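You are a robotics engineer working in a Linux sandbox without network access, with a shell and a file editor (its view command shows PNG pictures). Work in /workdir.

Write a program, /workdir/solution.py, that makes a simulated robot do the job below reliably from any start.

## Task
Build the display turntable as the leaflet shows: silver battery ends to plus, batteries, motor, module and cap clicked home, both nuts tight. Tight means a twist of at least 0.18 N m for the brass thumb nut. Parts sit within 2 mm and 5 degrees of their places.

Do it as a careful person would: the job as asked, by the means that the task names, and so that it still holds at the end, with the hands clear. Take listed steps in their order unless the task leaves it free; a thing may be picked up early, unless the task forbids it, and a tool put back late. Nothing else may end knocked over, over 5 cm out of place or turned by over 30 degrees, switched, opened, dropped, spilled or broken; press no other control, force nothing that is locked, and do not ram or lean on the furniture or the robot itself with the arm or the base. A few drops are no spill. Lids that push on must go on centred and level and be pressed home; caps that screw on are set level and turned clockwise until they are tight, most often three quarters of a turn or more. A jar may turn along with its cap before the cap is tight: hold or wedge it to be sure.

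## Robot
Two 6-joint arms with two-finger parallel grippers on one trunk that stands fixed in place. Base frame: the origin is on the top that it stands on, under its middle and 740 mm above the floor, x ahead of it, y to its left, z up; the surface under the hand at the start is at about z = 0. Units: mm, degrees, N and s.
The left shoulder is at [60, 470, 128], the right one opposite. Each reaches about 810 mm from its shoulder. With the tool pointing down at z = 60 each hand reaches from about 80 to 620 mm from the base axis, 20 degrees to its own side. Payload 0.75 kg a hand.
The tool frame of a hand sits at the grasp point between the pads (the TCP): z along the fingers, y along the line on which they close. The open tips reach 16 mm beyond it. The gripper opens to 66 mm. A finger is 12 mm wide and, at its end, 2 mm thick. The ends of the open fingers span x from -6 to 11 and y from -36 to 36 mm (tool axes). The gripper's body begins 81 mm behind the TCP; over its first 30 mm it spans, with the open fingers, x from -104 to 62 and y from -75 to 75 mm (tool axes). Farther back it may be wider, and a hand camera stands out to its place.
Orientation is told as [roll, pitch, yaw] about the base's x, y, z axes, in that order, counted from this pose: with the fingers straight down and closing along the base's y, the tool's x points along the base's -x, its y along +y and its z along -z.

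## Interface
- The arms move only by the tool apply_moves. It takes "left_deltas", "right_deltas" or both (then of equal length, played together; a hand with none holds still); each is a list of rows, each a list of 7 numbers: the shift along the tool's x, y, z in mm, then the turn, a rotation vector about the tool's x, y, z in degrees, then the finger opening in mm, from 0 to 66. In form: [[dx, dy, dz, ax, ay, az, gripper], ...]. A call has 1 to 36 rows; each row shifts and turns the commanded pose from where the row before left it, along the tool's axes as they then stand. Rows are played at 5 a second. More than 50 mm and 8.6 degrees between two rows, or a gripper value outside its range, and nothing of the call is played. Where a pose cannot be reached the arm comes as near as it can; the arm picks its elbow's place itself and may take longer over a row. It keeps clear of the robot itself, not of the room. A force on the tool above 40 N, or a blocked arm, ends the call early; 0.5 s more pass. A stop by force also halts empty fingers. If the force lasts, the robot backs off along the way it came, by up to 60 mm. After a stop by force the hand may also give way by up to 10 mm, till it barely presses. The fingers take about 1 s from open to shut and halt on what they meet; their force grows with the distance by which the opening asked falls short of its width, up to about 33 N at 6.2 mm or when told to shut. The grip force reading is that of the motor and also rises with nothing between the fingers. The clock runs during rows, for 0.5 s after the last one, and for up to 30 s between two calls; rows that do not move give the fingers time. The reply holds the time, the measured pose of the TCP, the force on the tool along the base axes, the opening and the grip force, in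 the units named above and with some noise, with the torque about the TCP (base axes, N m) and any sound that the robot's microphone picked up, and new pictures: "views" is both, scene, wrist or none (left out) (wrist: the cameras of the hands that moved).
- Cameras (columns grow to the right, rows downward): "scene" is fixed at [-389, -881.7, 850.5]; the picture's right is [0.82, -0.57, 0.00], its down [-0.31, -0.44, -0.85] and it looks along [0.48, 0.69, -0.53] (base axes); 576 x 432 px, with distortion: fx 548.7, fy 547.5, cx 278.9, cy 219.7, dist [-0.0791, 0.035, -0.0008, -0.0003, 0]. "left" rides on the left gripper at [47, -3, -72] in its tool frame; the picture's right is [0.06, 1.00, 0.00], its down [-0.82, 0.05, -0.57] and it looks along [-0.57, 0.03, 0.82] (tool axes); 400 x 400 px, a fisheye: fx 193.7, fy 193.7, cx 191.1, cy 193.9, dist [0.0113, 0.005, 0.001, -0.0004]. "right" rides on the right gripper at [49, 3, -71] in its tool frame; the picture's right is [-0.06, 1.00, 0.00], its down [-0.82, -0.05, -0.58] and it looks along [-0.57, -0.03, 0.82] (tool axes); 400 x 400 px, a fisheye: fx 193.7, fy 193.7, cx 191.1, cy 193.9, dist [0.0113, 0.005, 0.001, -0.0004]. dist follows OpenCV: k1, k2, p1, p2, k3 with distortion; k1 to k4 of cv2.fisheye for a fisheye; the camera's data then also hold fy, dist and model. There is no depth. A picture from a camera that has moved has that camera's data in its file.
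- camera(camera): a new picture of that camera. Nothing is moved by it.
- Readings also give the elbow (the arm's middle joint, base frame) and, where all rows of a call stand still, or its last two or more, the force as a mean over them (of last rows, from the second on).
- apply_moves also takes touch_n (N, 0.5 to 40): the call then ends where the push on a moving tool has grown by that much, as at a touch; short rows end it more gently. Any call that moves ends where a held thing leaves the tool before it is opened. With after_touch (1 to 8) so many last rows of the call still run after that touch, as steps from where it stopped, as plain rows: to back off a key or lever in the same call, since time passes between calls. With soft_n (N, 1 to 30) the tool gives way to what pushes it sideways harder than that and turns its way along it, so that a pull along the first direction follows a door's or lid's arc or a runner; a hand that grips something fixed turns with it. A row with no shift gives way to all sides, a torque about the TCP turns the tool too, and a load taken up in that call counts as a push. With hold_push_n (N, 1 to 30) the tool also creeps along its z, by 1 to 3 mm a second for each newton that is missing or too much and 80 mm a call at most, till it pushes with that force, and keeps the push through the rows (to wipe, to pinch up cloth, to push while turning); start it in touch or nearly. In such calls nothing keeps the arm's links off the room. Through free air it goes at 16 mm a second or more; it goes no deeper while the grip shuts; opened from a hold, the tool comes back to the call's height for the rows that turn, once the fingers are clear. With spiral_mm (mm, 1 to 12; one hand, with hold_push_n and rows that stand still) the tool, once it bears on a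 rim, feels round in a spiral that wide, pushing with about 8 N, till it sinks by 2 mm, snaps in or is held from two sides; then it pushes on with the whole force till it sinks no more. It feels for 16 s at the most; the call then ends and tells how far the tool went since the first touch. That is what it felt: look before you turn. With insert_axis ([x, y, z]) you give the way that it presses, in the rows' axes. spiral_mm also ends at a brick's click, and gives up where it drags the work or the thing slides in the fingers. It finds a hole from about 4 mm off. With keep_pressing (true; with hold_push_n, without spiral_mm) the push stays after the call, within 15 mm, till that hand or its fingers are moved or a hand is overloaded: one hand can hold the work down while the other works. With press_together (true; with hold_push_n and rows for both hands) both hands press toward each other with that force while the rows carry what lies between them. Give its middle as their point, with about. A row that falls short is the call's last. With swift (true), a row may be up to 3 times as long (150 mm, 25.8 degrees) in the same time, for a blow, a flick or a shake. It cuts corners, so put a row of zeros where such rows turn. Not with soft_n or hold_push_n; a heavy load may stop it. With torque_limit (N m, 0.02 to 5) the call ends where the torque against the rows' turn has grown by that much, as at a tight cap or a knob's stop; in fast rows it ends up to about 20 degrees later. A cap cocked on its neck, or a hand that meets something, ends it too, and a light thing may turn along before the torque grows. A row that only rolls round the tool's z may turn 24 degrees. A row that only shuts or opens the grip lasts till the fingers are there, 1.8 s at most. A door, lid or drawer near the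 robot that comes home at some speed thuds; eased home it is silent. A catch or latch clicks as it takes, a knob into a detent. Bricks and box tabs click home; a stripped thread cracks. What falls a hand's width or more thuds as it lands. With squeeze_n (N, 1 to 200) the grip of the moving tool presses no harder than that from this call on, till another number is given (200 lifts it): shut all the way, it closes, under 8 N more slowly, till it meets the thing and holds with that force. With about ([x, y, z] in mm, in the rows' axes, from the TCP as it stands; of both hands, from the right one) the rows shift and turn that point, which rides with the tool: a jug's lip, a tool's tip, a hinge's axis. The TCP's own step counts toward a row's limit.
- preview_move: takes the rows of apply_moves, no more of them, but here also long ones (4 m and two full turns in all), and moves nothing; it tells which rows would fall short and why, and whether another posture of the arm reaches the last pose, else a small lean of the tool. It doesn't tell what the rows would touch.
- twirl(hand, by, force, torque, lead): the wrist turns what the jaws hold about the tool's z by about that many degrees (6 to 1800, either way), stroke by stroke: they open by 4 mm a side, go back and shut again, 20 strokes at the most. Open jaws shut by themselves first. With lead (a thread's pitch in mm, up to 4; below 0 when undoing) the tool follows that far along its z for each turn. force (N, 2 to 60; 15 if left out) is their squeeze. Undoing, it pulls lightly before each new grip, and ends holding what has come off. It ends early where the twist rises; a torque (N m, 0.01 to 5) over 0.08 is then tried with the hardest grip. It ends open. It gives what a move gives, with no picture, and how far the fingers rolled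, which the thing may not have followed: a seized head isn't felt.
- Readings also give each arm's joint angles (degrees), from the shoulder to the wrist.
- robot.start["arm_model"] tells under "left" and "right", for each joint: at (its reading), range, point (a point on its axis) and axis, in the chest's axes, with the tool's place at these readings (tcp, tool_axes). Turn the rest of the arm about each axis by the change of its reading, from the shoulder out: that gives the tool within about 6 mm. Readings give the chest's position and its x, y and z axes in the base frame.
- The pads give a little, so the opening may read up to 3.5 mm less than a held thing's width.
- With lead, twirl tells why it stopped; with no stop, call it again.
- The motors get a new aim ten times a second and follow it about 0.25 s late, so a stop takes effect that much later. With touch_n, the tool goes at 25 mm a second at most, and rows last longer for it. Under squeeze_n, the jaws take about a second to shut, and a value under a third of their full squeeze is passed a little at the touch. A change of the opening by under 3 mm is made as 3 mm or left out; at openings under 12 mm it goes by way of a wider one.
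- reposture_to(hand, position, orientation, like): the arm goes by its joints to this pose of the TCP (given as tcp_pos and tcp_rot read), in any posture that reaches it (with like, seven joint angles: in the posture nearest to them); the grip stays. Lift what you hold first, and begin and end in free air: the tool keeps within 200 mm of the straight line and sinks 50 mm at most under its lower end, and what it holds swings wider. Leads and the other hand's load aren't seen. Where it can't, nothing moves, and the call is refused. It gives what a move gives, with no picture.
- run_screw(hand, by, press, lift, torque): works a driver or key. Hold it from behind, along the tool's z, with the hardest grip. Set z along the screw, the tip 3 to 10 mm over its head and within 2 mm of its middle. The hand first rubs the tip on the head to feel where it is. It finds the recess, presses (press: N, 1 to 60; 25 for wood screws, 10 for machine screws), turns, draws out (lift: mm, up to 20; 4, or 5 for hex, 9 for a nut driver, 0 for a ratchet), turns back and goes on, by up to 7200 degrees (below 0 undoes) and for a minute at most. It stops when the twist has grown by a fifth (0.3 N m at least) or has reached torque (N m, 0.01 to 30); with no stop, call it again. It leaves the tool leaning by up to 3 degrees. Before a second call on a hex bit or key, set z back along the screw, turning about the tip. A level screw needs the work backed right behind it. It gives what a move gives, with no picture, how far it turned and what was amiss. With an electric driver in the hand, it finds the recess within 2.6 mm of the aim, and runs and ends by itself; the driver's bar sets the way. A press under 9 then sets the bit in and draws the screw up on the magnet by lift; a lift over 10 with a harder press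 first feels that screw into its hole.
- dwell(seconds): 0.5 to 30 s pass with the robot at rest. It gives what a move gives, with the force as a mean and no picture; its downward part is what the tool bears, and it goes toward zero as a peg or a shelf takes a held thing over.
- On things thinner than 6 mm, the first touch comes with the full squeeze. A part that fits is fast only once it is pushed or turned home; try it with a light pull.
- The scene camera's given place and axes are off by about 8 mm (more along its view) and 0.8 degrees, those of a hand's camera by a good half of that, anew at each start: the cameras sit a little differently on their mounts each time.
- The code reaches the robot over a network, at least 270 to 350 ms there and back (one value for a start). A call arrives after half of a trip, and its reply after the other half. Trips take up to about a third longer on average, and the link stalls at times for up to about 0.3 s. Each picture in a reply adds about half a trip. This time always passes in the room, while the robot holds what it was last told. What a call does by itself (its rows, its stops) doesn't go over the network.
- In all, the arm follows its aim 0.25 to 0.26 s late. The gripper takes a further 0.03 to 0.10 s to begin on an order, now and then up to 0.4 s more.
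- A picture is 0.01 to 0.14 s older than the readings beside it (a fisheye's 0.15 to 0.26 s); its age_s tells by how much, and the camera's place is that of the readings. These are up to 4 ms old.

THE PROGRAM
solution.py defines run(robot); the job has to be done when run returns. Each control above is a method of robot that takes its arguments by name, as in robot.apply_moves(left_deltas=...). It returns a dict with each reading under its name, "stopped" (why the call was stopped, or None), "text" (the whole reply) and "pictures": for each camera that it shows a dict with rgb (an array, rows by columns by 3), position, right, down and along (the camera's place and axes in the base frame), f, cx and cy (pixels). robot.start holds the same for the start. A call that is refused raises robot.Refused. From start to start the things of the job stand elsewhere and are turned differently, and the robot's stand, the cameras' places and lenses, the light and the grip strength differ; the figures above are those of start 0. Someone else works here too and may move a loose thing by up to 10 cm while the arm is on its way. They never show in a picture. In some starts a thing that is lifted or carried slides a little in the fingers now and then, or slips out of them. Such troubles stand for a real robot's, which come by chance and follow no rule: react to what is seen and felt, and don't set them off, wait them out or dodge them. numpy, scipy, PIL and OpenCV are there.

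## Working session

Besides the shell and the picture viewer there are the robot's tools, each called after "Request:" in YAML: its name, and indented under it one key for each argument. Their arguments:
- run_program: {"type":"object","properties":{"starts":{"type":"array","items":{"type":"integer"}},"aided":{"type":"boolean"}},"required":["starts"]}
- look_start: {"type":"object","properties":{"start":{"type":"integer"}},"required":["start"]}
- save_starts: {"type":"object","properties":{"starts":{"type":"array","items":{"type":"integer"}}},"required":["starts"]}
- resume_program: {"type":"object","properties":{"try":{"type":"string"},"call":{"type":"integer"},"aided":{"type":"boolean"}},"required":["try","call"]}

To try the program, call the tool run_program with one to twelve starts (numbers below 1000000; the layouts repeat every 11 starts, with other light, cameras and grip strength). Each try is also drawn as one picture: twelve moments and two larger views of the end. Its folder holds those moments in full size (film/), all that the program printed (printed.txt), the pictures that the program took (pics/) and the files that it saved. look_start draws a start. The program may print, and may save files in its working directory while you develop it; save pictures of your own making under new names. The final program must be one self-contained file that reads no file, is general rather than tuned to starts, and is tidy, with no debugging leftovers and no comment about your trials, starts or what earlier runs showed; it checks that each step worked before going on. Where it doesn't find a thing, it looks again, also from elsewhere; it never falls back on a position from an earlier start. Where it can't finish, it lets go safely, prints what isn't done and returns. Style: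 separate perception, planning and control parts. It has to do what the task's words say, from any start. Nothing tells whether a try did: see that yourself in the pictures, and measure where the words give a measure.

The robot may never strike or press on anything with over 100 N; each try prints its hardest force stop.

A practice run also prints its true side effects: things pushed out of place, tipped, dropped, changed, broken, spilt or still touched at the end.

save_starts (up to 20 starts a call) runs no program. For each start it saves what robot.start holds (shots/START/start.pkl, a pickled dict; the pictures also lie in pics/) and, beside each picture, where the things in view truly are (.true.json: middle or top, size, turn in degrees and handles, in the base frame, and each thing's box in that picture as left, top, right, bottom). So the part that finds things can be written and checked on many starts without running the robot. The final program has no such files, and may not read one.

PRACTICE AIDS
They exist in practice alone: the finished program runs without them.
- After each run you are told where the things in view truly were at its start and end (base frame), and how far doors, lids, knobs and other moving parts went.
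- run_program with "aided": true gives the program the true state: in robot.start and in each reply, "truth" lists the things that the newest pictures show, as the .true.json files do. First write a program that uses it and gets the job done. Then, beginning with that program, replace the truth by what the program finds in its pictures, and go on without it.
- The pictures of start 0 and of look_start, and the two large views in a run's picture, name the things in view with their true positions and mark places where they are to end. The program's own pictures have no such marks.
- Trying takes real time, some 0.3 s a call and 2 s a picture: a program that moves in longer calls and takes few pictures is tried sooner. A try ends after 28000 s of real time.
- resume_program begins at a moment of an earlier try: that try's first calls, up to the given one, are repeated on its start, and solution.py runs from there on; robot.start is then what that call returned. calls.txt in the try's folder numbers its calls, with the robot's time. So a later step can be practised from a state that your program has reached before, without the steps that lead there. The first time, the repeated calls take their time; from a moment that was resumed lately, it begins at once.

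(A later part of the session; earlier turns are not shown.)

```bash
cd /workdir && wc -l src/*.py && cat src/00_head.py src/05_log.py src/10_geometry.py src/15_chain.py
```

```text
    22 src/00_head.py
     8 src/05_log.py
   314 src/10_geometry.py
    98 src/15_chain.py
   162 src/20_kit.py
    93 src/25_workplace.py
   326 src/30_perception.py
   211 src/35_finding.py
   236 src/40_planning.py
   243 src/50_control.py
   183 src/60_crew.py
   375 src/70_builder.py
  2271 total
"""Builds the display turntable.

The file has five parts: geometry, the kit and its workplace, perception, planning and control.
"""

import copy
import itertools
from contextlib import suppress
from dataclasses import dataclass
from functools import cached_property, lru_cache

import cv2
import numpy as np
from scipy.spatial.transform import Rotation


class Trouble(Exception):
    """A step did not work out."""


class Stopped(Trouble):
    """The robot ended a move early."""
_LOG = []


def log(*words):
    np.set_printoptions(precision=2, suppress=True, linewidth=200)
    if not _LOG:
        _LOG.append(open("out.txt", "w"))
    print(*(f"{w:.2f}" if isinstance(w, float) else w for w in words), file=_LOG[0], flush=True)
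# =====================================================================================
# Geometry (mm, degrees; a pose is a 4 x 4 matrix)
# =====================================================================================

X, Y, Z = np.eye(3)
RAD = np.pi / 180
POINTING_DOWN = np.diag([-1.0, 1.0, -1.0])


def unit(v):
    v = np.asarray(v, float)
    return v / (np.linalg.norm(v, axis=-1, keepdims=True) + 1e-12)


def length(v):
    return float(np.linalg.norm(v))


def ramp(values, none, full):
    return np.clip((values - none) / (full - none), 0, 1)


def wrap(angle, period=360.0):
    return (angle + period / 2) % period - period / 2


def turn(vector):
    """Rotation matrix of a rotation vector."""
    return cv2.Rodrigues(np.asarray(vector, float) * RAD)[0]


def turn_of(matrix):
    """Rotation vector of a rotation matrix."""
    return Rotation.from_matrix(matrix).as_rotvec(degrees=True)


def turn_between(a, b):
    """The smallest rotation that takes direction a to direction b."""
    axis = np.cross(a, b)
    if length(axis) < 1e-9:
        axis = np.cross(a, X if abs(unit(a)[0]) < 0.9 else Y)
    return turn(unit(axis) * angle_between(a, b))


def angle_between(a, b):
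    return float(np.arctan2(length(np.cross(a, b)), np.dot(a, b)) / RAD)


def heading(v):
    return float(np.arctan2(v[1], v[0]) / RAD)


def pose(rotation=np.eye(3), position=(0, 0, 0)):
    matrix = np.eye(4)
    matrix[:3, :3], matrix[:3, 3] = rotation, position
    return matrix


def shift(x, y, z):
    return pose(position=(x, y, z))


def spin(angle):
    return pose(turn(Z * angle))


def pitch(angle):
    return pose(turn(Y * angle))


def moved(frame, vector):
    return pose(frame[:3, :3], frame[:3, 3] + vector)


def inverse(frame):
    return pose(frame[:3, :3].T, -frame[:3, :3].T @ frame[:3, 3])


def carry(frame, points):
    return np.asarray(points, float) @ frame[:3, :3].T + frame[:3, 3]


def nudge(step):
    """Pose of a six-vector: a shift, then a rotation vector."""
    return pose(turn(step[3:]), step[:3])


def gap(a, b):
    """The six-vector that leads from pose a to pose b, in a's axes."""
    relative = inverse(a) @ b
    return np.r_[relative[:3, 3], turn_of(relative[:3, :3])]


def tilt_of(frame):
    return angle_between(frame[:3, 2], Z)


def circle(count):
    angles = np.arange(count) * 2 * np.pi / count
    return np.c_[np.cos(angles), np.sin(angles), np.zeros(count)]


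class Solid:
    """An upright rod, a box or a ball.

    `edges` names the edges that show well in pictures: t(op), s(ide), b(ottom); with o only
    those that lie on the outline. A solid without height is a mark on a face.
    """

    def __init__(self, kind, x, y, low, high, size, edges, clear=False):
        self.kind, self.edges, self.clear = kind, edges, clear
        self.centre = np.array([x, y, (low + high) / 2], float)
        self.half = np.array([size[0] / 2, size[1] / 2, max((high - low) / 2, 0.01)])
        self.is_mark = high == low

    def rims(self, spacing):
        """Points on the sharp edges: rows of (point, tangent, one face normal, the other)."""
        rows = []
        if self.kind == "rod":
            out = circle(int(np.clip(2 * np.pi * self.half[0] / spacing, 12, 90)))
            for letter, up in (("t", Z), ("b", -Z)):
                if letter in self.edges:
                    rows += [(self.centre + self.half * (n + up), np.cross(Z, n), up, n)
                             for n in out]
        elif self.kind == "box":
            for along, across, up in ((X, Y, Z), (Y, X, Z), (Z, X, Y)):
                reach = self.half @ along
                count = int(np.clip(2 * reach / spacing, 2, 45))
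                places = np.linspace(-1, 1, count) * max(reach - 1.2, reach / 2)
                for a, b in itertools.product((1, -1), repeat=2):
                    if ("s" if along is Z else "t" if b > 0 else "b") in self.edges:
                        start = self.centre + self.half * (a * across + b * up)
                        rows += [(start + s * along, along, b * up, a * across) for s in places]
        return np.array(rows).reshape(-1, 4, 3)

    def flanks(self, eye, spacing):
        """Points where the rounded surface turns away from the eye, in the same form."""
        to_eye, radius = eye - self.centre, self.half[0]
        if self.kind == "ball":
            sine = min(radius / length(to_eye), 0.99)
            ring = circle(32) @ turn_between(Z, to_eye).T
            out = ring * np.sqrt(1 - sine ** 2) + unit(to_eye) * sine
            return np.stack([self.centre + radius * out, np.cross(unit(to_eye), ring), out, out], 1)
        distance = length(to_eye[:2])
        if self.kind != "rod" or "s" not in self.edges or distance < 1.5 * radius:
            return np.zeros((0, 4, 3))
        count = max(2, int(2 * self.half[2] / spacing))
        heights = np.linspace(-1, 1, count)[:, None] * (self.half[2] - 0.8) * Z
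        angles = heading(to_eye) * RAD + np.array([1, -1]) * np.arccos(radius / distance)
        out = np.repeat(np.c_[np.cos(angles), np.sin(angles), [0, 0]], count, axis=0)
        points = self.centre + radius * out + np.tile(heights, (2, 1))
        return np.stack([points, np.broadcast_to(Z, out.shape), out, out], 1)

    def skin(self):
        """A few points that span the solid."""
        count = int(np.clip(self.half[0] * 0.8, 8, 32))
        if self.kind == "box":
            ring = circle(8 * (count // 8))
            ring /= abs(ring).max(1, keepdims=True)
        else:
            ring = circle(count)
        return np.vstack([self.centre + self.half * (ring + up) for up in (Z, -Z)])


def rod(diameter, low, high, at=(0, 0), edges="tsb"):
    return Solid("rod", *at, low, high, (diameter, diameter), edges)


def box(size, low, high, at=(0, 0), edges="tsb", clear=False):
    return Solid("box", *at, low, high, size, edges, clear)


class Shape:
    """A rigid set of solids.

    `grain` is the blur in mm that evens out its teeth, `swell` how much larger it may look.
    """

    def __init__(self, solids, spacing=1.5, grain=0.0, swell=0.15):
        self.solids, self.spacing, self.grain, self.swell = solids, spacing, grain, swell + 0.25 * grain
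        rims = [solid.rims(spacing) for solid in solids]
        self.rims = np.concatenate(rims)
        self.rim_owner = np.repeat(np.arange(len(solids)), [len(r) for r in rims])
        self.is_mark = np.array([s.is_mark for s in solids])
        self.outline_only = np.array(["o" in s.edges for s in solids])
        self.bodies = np.flatnonzero(~self.is_mark)
        self.centres = np.array([s.centre for s in solids])[self.bodies, None]
        self.halves = np.array([s.half for s in solids])[self.bodies, None]
        self.round_axes = np.array([[s.kind != "box", s.kind != "box", s.kind == "ball"]
                                    for s in solids])[self.bodies, None]
        self.opaque = np.array([not s.clear for s in solids])[self.bodies, None]
        self.skin = np.vstack([solids[k].skin() for k in self.bodies])

    def contour(self, eye):
        """Edge points seen from the eye: points, tangents, outward directions, solids."""
        front = np.einsum("nfk,nk->nf", self.rims[:, 2:], eye - self.rims[:, 0]) > 0
        seen = np.where(self.outline_only[self.rim_owner], front[:, 0] ^ front[:, 1],
                        front[:, 0] | (front[:, 1] & ~self.is_mark[self.rim_owner]))
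        flanks = [solid.flanks(eye, self.spacing) for solid in self.solids]
        rows = np.concatenate([self.rims[seen]] + flanks)
        owner = np.r_[self.rim_owner[seen],
                      np.repeat(np.arange(len(flanks)), [len(f) for f in flanks])]
        entry = self.entries(eye, rows[:, 0], 0.3)
        entry[self.bodies[:, None] == owner] = np.inf
        free = entry.min(0) > 1 - 2.0 / np.linalg.norm(rows[:, 0] - eye, axis=1)
        rows, owner = rows[free], owner[free]
        outward = rows[:, 3] + rows[:, 2] * ~self.is_mark[owner, None]
        return rows[:, 0], rows[:, 1], outward, owner

    def entries(self, eye, points, margin=0.0):
        """For each body, the share of the way from the eye to each point where it is met."""
        half = self.halves + margin
        start, way = (eye - self.centres) / half, (points - eye) / half
        way = np.where(abs(way) < 1e-9, 1e-9, way)
        one, other = (-1 - start) / way, (1 - start) / way
        enter, leave = np.minimum(one, other).max(-1), np.maximum(one, other).min(-1)
        start, way = start * self.round_axes, way * self.round_axes
        a, b = (way * way).sum(-1) + 1e-12, (way * start).sum(-1)
        root = np.sqrt(np.maximum(b * b - a * ((start * start).sum(-1) - 1), 0))
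        enter, leave = np.maximum(enter, (-b - root) / a), np.minimum(leave, (root - b) / a)
        return np.where((leave > enter) & (leave > 0) & self.opaque, enter, np.inf)

    def hides(self, eye, points, margin):
        entry = self.entries(eye, points, margin).min(0)
        return entry < 1 - 2.0 * margin / np.linalg.norm(points - eye, axis=1)

    def distance(self, points):
        """Signed distance of each point from the shape."""
        offset = abs(points - self.centres)
        radial = np.linalg.norm(offset * self.round_axes, axis=-1, keepdims=True)
        excess = np.where(self.round_axes, [0, -1e3, -1e3] + radial, offset) - self.halves
        outside = np.linalg.norm(np.maximum(excess, 0), axis=-1)
        return (outside + np.minimum(excess.max(-1), 0)).min(0)


class LaidShape:
    """A shape laid on its side: its z points along x, at that height over the ground."""

    def __init__(self, shape, height):
        self.shape, self.grain, self.swell = shape, shape.grain, shape.swell
        self.frame = shift(0, 0, height) @ pitch(90)
        self.back = inverse(self.frame)
        self.skin = carry(self.frame, shape.skin)

    def contour(self, eye):
        points, tangents, outward, owner = self.shape.contour(carry(self.back, eye))
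        axes = self.frame[:3, :3].T
        return carry(self.frame, points), tangents @ axes, outward @ axes, owner

    def hides(self, eye, points, margin):
        return self.shape.hides(carry(self.back, eye), carry(self.back, points), margin)

    def distance(self, points):
        return self.shape.distance(carry(self.back, points))


class Fingers:
    """The two wedge-shaped fingers, in the tool's frame."""

    # Cross-sections: z, least and greatest x, and inner and outer y beyond half the opening.
    SECTIONS = np.array([[16.0, -1.6, 8.6, -0.1, 1.5],
                         [-24.0, -16.7, 16.2, 4.2, 19.5],
                         [-48.0, -23.0, 29.0, 3.5, 27.0],
                         [-70.0, -24.0, 29.0, 3.0, 29.0]])
    TIP_Z = 16.0
    PAD = np.array([1.5, 0.0, 12.0])  # the point between them that takes a part's middle
    TIP = np.array([3.5, 0.0, TIP_Z])  # the point with which they press when shut
    grain, swell = 0.0, 0.001

    def __init__(self, opening):
        self.opening = opening

    def section(self, z):
        table = self.SECTIONS[::-1]
        low_x, high_x, inner, outer = (np.interp(z, table[:, 0], table[:, k]) for k in range(1, 5))
        return low_x, high_x, inner + self.opening / 2, outer + self.opening / 2

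    def hides(self, eye, points, margin):
        z = np.r_[np.arange(16.0 + margin / 2, -24, -1.5), np.arange(-24.0, -70, -1.5)][:, None]
        low_x, high_x, inner, outer = self.section(z)
        way = points - eye
        share = (z - eye[2]) / np.where(abs(way[:, 2]) < 1e-6, 1e-6, way[:, 2])
        x, y = eye[0] + share * way[:, 0], abs(eye[1] + share * way[:, 1])
        grow = margin * np.clip(share, 0.4, 1)
        inside = (x > low_x - grow) & (x < high_x + grow) & (y > inner - grow) & (y < outer + grow)
        return (inside & (share > 0) & (share < 1)).any(0)

    def contour(self, eye):
        """The outline of the fingers' ends, in the form that Shape.contour gives."""
        rows = []
        for side in (1, -1):
            corners = np.array([(x, side * y, z) for z in self.SECTIONS[:2, 0]
                                for x in self.section(z)[:2] for y in self.section(z)[2:]])
            seen = corners - eye
            hull = cv2.convexHull(np.float32(seen[:, :2] / seen[:, 2:]), returnPoints=False).ravel()
            for a, b in zip(hull, np.roll(hull, 1)):
                edge = corners[b] - corners[a]
                if min(a, b) < 4 and length(edge) > 5:
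                    shares = np.linspace(0.1, 0.9 if length(edge) < 20 else 0.8, 14)
                    points = corners[a] + (shares if a < 4 else 1 - shares)[:, None] * edge
                    rows += [(p, unit(edge), p - corners.mean(0)) for p in points]
        rows = np.array(rows)
        return rows[:, 0], rows[:, 1], rows[:, 2], np.zeros(len(rows), int)

    def surface(self):
        """Points on the fingers, for clearance checks."""
        points = []
        for z in np.r_[np.arange(16.0, -10, -4), np.arange(-14.0, -71, -7)]:
            low_x, high_x, inner, outer = self.section(z)
            xs, ys = (np.linspace(a, b, int((b - a) / 7) + 2)
                      for a, b in ((min(low_x, -5), high_x), (inner, outer)))
            points += [(x, side * y, z) for side in (1, -1) for x in xs for y in ys
                       if x in xs[[0, -1]] or y in ys[[0, -1]]]
        return np.array(points)
JOINTS = [0, 1, 3, 4, 5, 6]


class Chain:
    """An arm's kinematics."""

    WAIST_FRICTION = 0.23  # degrees

    def __init__(self, start, side):
        model = start["arm_model"][side]
        chest = np.array(start["chest position"], float)
        self.rest = np.array(model["at"], float)[JOINTS]
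        self.limits = np.array(model["range"], float)[JOINTS]
        self.points = np.array(model["point"], float)[JOINTS] + chest
        self.axes = unit(np.array(model["axis"], float)[JOINTS])
        self.tool = pose(Rotation.from_matrix(np.array(model["tool_axes"]).T).as_matrix(),
                         np.array(model["tcp"]) + chest)
        self.base = np.eye(4)
        self.clockwise = np.eye(6)[5] * np.sign(self.axes[5] @ self.tool[:3, 2])
        self.wrist = carry(inverse(self.tool), self.points[4])
        self.span = length(self.points[2] - self.shoulder) + length(self.points[4] - self.points[2])

    @property
    def shoulder(self):
        return self.points[1]

    def relocate(self, change):
        """Corrects where the arm stands."""
        self.base, self.tool = change @ self.base, change @ self.tool
        self.points, self.axes = carry(change, self.points), self.axes @ change[:3, :3].T

    def links(self, joints):
        """The joints' axes and points, and the tool's pose."""
        rotation, offset = np.eye(3), np.zeros(3)
        axes, points = np.empty((6, 3)), np.empty((6, 3))
        for k in range(6):
            axes[k], points[k] = rotation @ self.axes[k], rotation @ self.points[k] + offset
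            rotation = rotation @ turn(self.axes[k] * (joints[k] - self.rest[k]))
            offset = points[k] - rotation @ self.points[k]
        return axes, points, pose(rotation, offset) @ self.tool

    def forward(self, joints):
        return self.links(joints)[2]

    def jacobian(self, joints, point=(0, 0, 0)):
        """Shift of a point of the tool, and the tool's turn, per degree of each joint."""
        axes, points, tool = self.links(joints)
        return np.vstack([np.cross(axes, carry(tool, point) - points).T * RAD, axes.T]), tool

    def elbow_corners(self, joints):
        """The outer corners of the bent upper arm."""
        axes, points, _ = self.links(joints)
        upward = turn(axes[1] * -12.2) @ unit(points[2] - points[1])
        return points[1] + 317 * upward + np.outer((70, -70), axes[1])

    def stretch(self, frame):
        """The share of its full length that the arm needs for that pose."""
        return length(carry(frame, self.wrist) - self.shoulder) / self.span

    def inverse(self, frame, seed=None):
        """Joint angles for a pose, or None if it is out of reach."""
        if self.stretch(frame) > 0.998:
            return None
        joints = self._seed(frame) if seed is None else np.array(seed, float)
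        for _ in range(25):
            jacobian, tool = self.jacobian(joints)
            error = np.r_[frame[:3, 3] - tool[:3, 3], turn_of(frame[:3, :3] @ tool[:3, :3].T)]
            if abs(error).max() < 2e-3:
                joints[5] = wrap(joints[5]) if seed is None else joints[5]
                return joints
            step = np.linalg.lstsq(jacobian, error, rcond=None)[0]
            joints = joints + step * min(1.0, 25 / abs(step).max())
        return None

    def refine(self, frame, joints):
        """Joint angles for a pose that these ones nearly give."""
        exact = self.inverse(frame, joints)
        return joints if exact is None else exact

    def dead_band(self, joints):
        """How far the motors' aims lead joints that rest: the middle of that band, and half its width."""
        axes, points, _ = self.links(joints)
        elbow, wrist = np.cross(points[[2, 4]] - self.shoulder, -Z) @ axes[1]
        return (np.array([0, -wrist / 400, (elbow - wrist) / 450, 0, 0, 0]),
                np.array([self.WAIST_FRICTION, 0.11 + wrist / 830, 0.36, 0, 0, 0.18]))

    def holding(self, joints, motion=0.0):
        """The motors' aim that holds these joint angles, or brings the joints there by that motion."""
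        sag, friction = self.dead_band(joints)
        return joints + sag + friction * np.clip(motion / 0.1, -1, 1)

    def _seed(self, frame):
        bearing = heading(carry(frame, self.wrist) - self.shoulder)
        joints = np.array([bearing * self.axes[0, 2], 15.0, 85.0, 0.0, 80.0, 0.0])
        axes, _, tool = self.links(joints)
        level = turn_between(frame[:3, 2], tool[:3, 2]) @ frame[:3, 0]
        joints[5] = np.arctan2(np.cross(tool[:3, 0], level) @ axes[5], tool[:3, 0] @ level) / RAD
        return joints
```

```bash
cd /workdir && cat src/20_kit.py src/25_workplace.py
```

```text
# =====================================================================================
# The kit: its parts, their places as the leaflet shows them, and the workplace
# =====================================================================================

BOARD_TOP = 10.0
BOARD_SIZE = np.array([300.0, 800.0])
DECK = 19.0
POST_TOP = 68.0
STUD_TOP = 83.0
STUDS = [(-58.0, 78.0), (58.0, -78.0)]
HOLDERS = [(18.0, 61.1), (-20.0, 61.1)]
SOCKET = (54.0, 19.8)
MOTOR_RING = (-36.2, -10.0)
SHAFTS = {"white": (-28.45, -40.05, 39.0), "yellow": (-1.0, -54.55, 44.0),
          "blue": (18.0, -30.0, 49.0), "red": (0.0, 0.0, 54.0)}
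PIN_LENGTH = 16.0


def chassis_shape():
    paint = DECK + 0.15
    solids = [box((150.3, 190.4), 13, 18.2, edges="tsbo"),
              box((22.6, 36.3), paint, paint, SOCKET, "t"),
              box((18.6, 32.3), paint, paint, SOCKET, "t"),
              rod(8.9, paint, paint, (SOCKET[0], SOCKET[1] - 8.1), "t"),
              rod(32, DECK, DECK + 8.3, MOTOR_RING, "")]
    for x, y in HOLDERS:
        solids += [box((8.7, 8.7), paint, paint, (x, 26.6), "t"),
                   box((12.8, 52), DECK, 22.6, (x, y), "")]
        solids += [box((14.6, 3), DECK, 35, (x, y + end), "tso") for end in (27.8, -27.8)]
        solids += [box((21, 6.3), DECK, 30.2, (x, y + end), "") for end in (18, -18)]
    for x, y, top in SHAFTS.values():
        solids += [rod(8.8, DECK, top, (x, y)), rod(4, top, top + PIN_LENGTH, (x, y), "")]
    for x, y in itertools.product((58, -58), (78, -78)):
        solids.append(rod(11.75, DECK, POST_TOP, (x, y), "ts"))
    solids += [rod(6, POST_TOP, STUD_TOP, at, "") for at in STUDS]
    return Shape(solids, spacing=2.5, swell=0.001)


CHASSIS = chassis_shape()

PLATE_TOP = POST_TOP + 4
SEATS = 51.3 * circle(12)[[3, 7, 11], :2]
PLATE_HOLES = [(78.0, 58.0), (-78.0, -58.0)]


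def plate_shape():
    solids = [box((190, 150), 0, 3, edges="tbo", clear=True), rod(40, 3, 14.5, edges="tb"),
              rod(16, 14.5, 14.5, edges="t")]
    solids += [rod(19.6, 3, 6, at, "t") for at in SEATS] + [rod(14, 6, 6, at, "t") for at in SEATS]
    return Shape(solids, spacing=2.5)


def ring(radius, height):
    return radius * circle(8) + height * Z


@dataclass(frozen=True, eq=False)
class Kind:
    """A kind of part. Its frame stands at the middle of its underside."""
    name: str
    shape: Shape
    spots: dict           # points of it by their paint; it is searched for by the first paint
    patch: float          # radius of the patch of that paint
    width: float          # between the jaws
    tips: float           # height of the fingertips when it is gripped
    guide: float          # height over its seat at which it meets what it goes on
    overhang: float = 0   # how much higher than that the shaft stands which it goes over
    length: float = 0     # along x, if it is long and so has only four sides to be gripped by
    symmetry: int = 24    # in so many turns it fits its seat
    crown: tuple = None   # where it is pressed, if it has to click home
    marks: Shape = None   # what shows more sharply between the jaws than its outline

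    @property
    def paint(self):
        return next(iter(self.spots))

    @property
    def patch_middle(self):
        return np.mean(self.spots[self.paint], 0)

    @property
    def clicks(self):
        return self.crown is not None

    @property
    def is_round(self):
        return self.symmetry > 1

    @property
    def grip_turns(self):
        return 4 if self.length else 24

    @property
    def radius(self):
        return np.linalg.norm(self.shape.skin[:, :2], axis=1).max()

    @property
    def height(self):
        return self.shape.skin[:, 2].max()

    def span(self, grip):
        """Its width between the jaws of a hand at that pose in its frame."""
        return self.length if self.length and abs(grip[0, 1]) > 0.7 else self.width


def gear(paint, diameter, name):
    bore = rod(4.2, 14, 14, edges="t")
    shape = Shape([rod(diameter, 0, 3.8, edges="tbo"), rod(13, 3.8, 14, edges="t"), bore], grain=1.0)
    return Kind(name, shape, {paint: ring(16, 3.8)}, 24, 13, 5.5, PIN_LENGTH,
                marks=Shape([rod(13, 3.8, 14, edges=""), bore], spacing=0.6))


RED_SHAFT = [rod(13.6, 3.6, 31, edges="ts"), rod(11, 31, 48.7, edges=""), rod(5, 48.7, 58, edges="ts")]
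SQUARE_SHAFT = Shape([box((8.8, 8.8), 31, 48.7, edges="ts"), RED_SHAFT[-1]])

BATTERY = Kind(
    "battery", LaidShape(Shape([rod(14, -24.3, 8.8), rod(14, 8.8, 24.4, edges="ts")]), 7),
    {"green": [(-18, 0, 7), (-8, 0, 7), (2, 0, 7)], "pale": [(15, 0, 7), (19, 0, 7)]},
    10, 14, 3.6, 8, length=49.5, symmetry=1, crown=(0, 0, 14))
MODULE = Kind(
    "module", Shape([box((31.7, 17.7), 0, 14.6), rod(9.9, 14.6, 17.5, (8, 0), "t")]),
    {"teal": [(x, y, 12) for x in (-10, -3) for y in (-4, 4)], "pale": [(8, 0, 17.5)]},
    13, 18, 4.5, 7, length=32, symmetry=1, crown=(-7, 0, 14.6))
MOTOR = Kind(
    "motor", Shape([rod(24.6, 0, 18), rod(14.2, 18, 25, edges="t")]),
    {"yellow": ring(3.5, 25), "pale": ring(10, 18)}, 7, 25, 12, 9, crown=(0, 0, 25))
WHITE = gear("pale", 47.8, "white gear")
YELLOW = gear("yellow", 47.5, "yellow gear")
BLUE = gear("blue", 49.35, "blue gear")
RED = Kind(
    "red gear", Shape([rod(56.6, 0, 3.6, edges="tbo"), *RED_SHAFT], grain=0.5),
    {"red": ring(19, 3.6)}, 28, 14, 15, PIN_LENGTH, marks=Shape(RED_SHAFT[1:], spacing=0.6))
PLATE = Kind(
    "top plate", plate_shape(), {"black": ring(14, 14.5)}, 20, 40, 4.5, 15,
    overhang=29, symmetry=1)
NUT = Kind(
    "nut", Shape([rod(25.5, 4.2, 13), rod(6.6, 13, 13, edges="t"), rod(14, 0, 4.2, edges="")]),
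    {"yellow": ring(8, 13)}, 13, 26, 4.0, STUD_TOP - PLATE_TOP)
BALL = Kind(
    "ball", Shape([Solid("ball", 0, 0, 1.75, 12.25, (10.5, 10.5), "")]),
    {"pale": ring(2, 7)}, 5.5, 14, 3.8, 4)
PLATTER = Kind(
    "platter", Shape([rod(139.7, 0, 5, edges="tbo"), rod(131.8, 5, 5, edges="t"),
                      rod(119.6, 5, 5, edges="t"), rod(34.3, 5, 16.5, edges="t"),
                      box((10.1, 10.1), 16.5, 16.5, edges="t")], spacing=2.0),
    {"black": ring(42, 5), "pale": ring(63, 5)}, 60, 34, 6.5, 18, overhang=9, symmetry=4)
CAP = Kind("cap", Shape([rod(21, 0, 13.5)]), {"pale": ring(5, 13.5)}, 11, 22, 4.0, 10,
           crown=(0, 0, 13.5))

PLATE_SEAT = shift(0, 0, PLATE_TOP - 3) @ spin(-90)
LEAFLET = [
    *((BATTERY, shift(x, y, 23.2) @ spin(-90)) for x, y in HOLDERS),
    (MODULE, shift(*SOCKET, DECK) @ spin(-90)),
    (MOTOR, shift(*MOTOR_RING, DECK)),
    *((kind, shift(x, y, top + 1))
      for kind, (x, y, top) in zip((WHITE, YELLOW, BLUE, RED), SHAFTS.values())),
    (PLATE, PLATE_SEAT),
    *((NUT, shift(x, y, PLATE_TOP)) for x, y in STUDS),
    *((BALL, PLATE_SEAT @ shift(x, y, 3)) for x, y in SEATS),
    (PLATTER, shift(0, 0, PLATE_TOP + 14)),
    (CAP, shift(0, 0, PLATE_TOP + 30.5)),
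]
MAT = Shape([box(BOARD_SIZE, 0, BOARD_TOP)])
LEAFLET_STAND = Shape([box((100, 440), -60, 330, (50, 0))])
STAND_PLACE = shift(170, 0, 0) @ pitch(31)  # from the mat's middle
WALL = 640.0                                # to the left of the mat's middle
MAST = Shape([rod(90, 0, 600)])
PEDESTAL = Shape([rod(206, 0, 80), rod(70, 80, 150)])
ROBOT_BODY = [(MAST, np.eye(4)), (PEDESTAL, shift(60, 470, 0)), (PEDESTAL, shift(60, -470, 0))]
GROUND_DOUBT = 2.5


@dataclass(eq=False)
class Part:
    kind: Kind
    pose: np.ndarray
    score: float = 1.0

    @property
    def position(self):
        return self.pose[:3, 3]

    @property
    def middle(self):
        return carry(self.pose, self.kind.patch_middle)

    def overlaps(self, other):
        return length((self.middle - other.middle)[:2]) < max(self.kind.patch, other.kind.patch, 9) + 3


class Workplace:
    """Where everything is, as last seen."""

    def __init__(self, chassis):
        self.chassis = self.mat = chassis
        self.loose, self.built = [], []
        self.mishaps = []  # poses of a hand at which a grip has failed

    def move_chassis(self, chassis):
        for part in self.built:
            part.pose = chassis @ inverse(self.chassis) @ part.pose
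        self.chassis = chassis

    def note(self, parts):
        """Takes in new sightings, in place of what was thought to lie there."""
        self.loose = [old for old in self.loose if not any(map(old.overlaps, parts))] + parts

    def forget(self, part):
        self.loose = [other for other in self.loose if other is not part]

    def needed(self, kind):
        """How many parts of a kind are still to be fitted."""
        return sum(k is kind for k, _ in LEAFLET) - sum(part.kind is kind for part in self.built)

    def candidates(self, kind):
        """The best sightings of a kind, as many as are needed."""
        parts = [part for part in self.loose if part.kind is kind]
        return sorted(parts, key=lambda part: -part.score)[:self.needed(kind)]

    def floor(self, points):
        on_mat = (abs(carry(inverse(self.mat), points)[..., :2]) < BOARD_SIZE / 2).all(-1)
        return BOARD_TOP * on_mat

    def from_wall(self, points):
        return WALL - carry(inverse(self.mat), points)[..., 1]

    def could_lie_at(self, point):
        """Whether a point is on the open bench, off the leaflet and the robot's own feet."""
        x, y, _ = carry(inverse(self.mat), point)
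        on_bench = 40 < point[0] and x < 330 and -560 < y < WALL - 15
        on_leaflet = x > 162 and abs(y) < 228
        on_robot = any(shape.distance(carry(inverse(frame), [point * (X + Y)])) < 4 for shape, frame in ROBOT_BODY)
        return on_bench and not on_leaflet and not on_robot

    def assembly(self):
        return [(CHASSIS, self.chassis)] + [(part.kind.shape, part.pose) for part in self.built]

    def furniture(self):
        return [(LEAFLET_STAND, self.mat @ STAND_PLACE), *ROBOT_BODY]

    def room(self, points, but=None):
        """How far each point is from the nearest thing, up to 40 mm."""
        distance = np.minimum(self.from_wall(points), 40.0)
        loose = [(part.kind.shape, part.pose) for part in self.loose if part is not but]
        for shape, frame in self.assembly() + self.furniture() + loose:
            local = carry(inverse(frame), points)
            near = ((local > shape.skin.min(0) - 40) & (local < shape.skin.max(0) + 40)).all(1)
            if near.any():
                distance[near] = np.minimum(distance[near], shape.distance(local[near]))
        return distance

    def distance(self, points, but=None):
        """How far each point is from the nearest thing or the ground."""
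        local = carry(inverse(self.mat), points) + GROUND_DOUBT * Z
        return np.minimum(self.room(points, but), np.minimum(local[:, 2], MAT.distance(local)))
```

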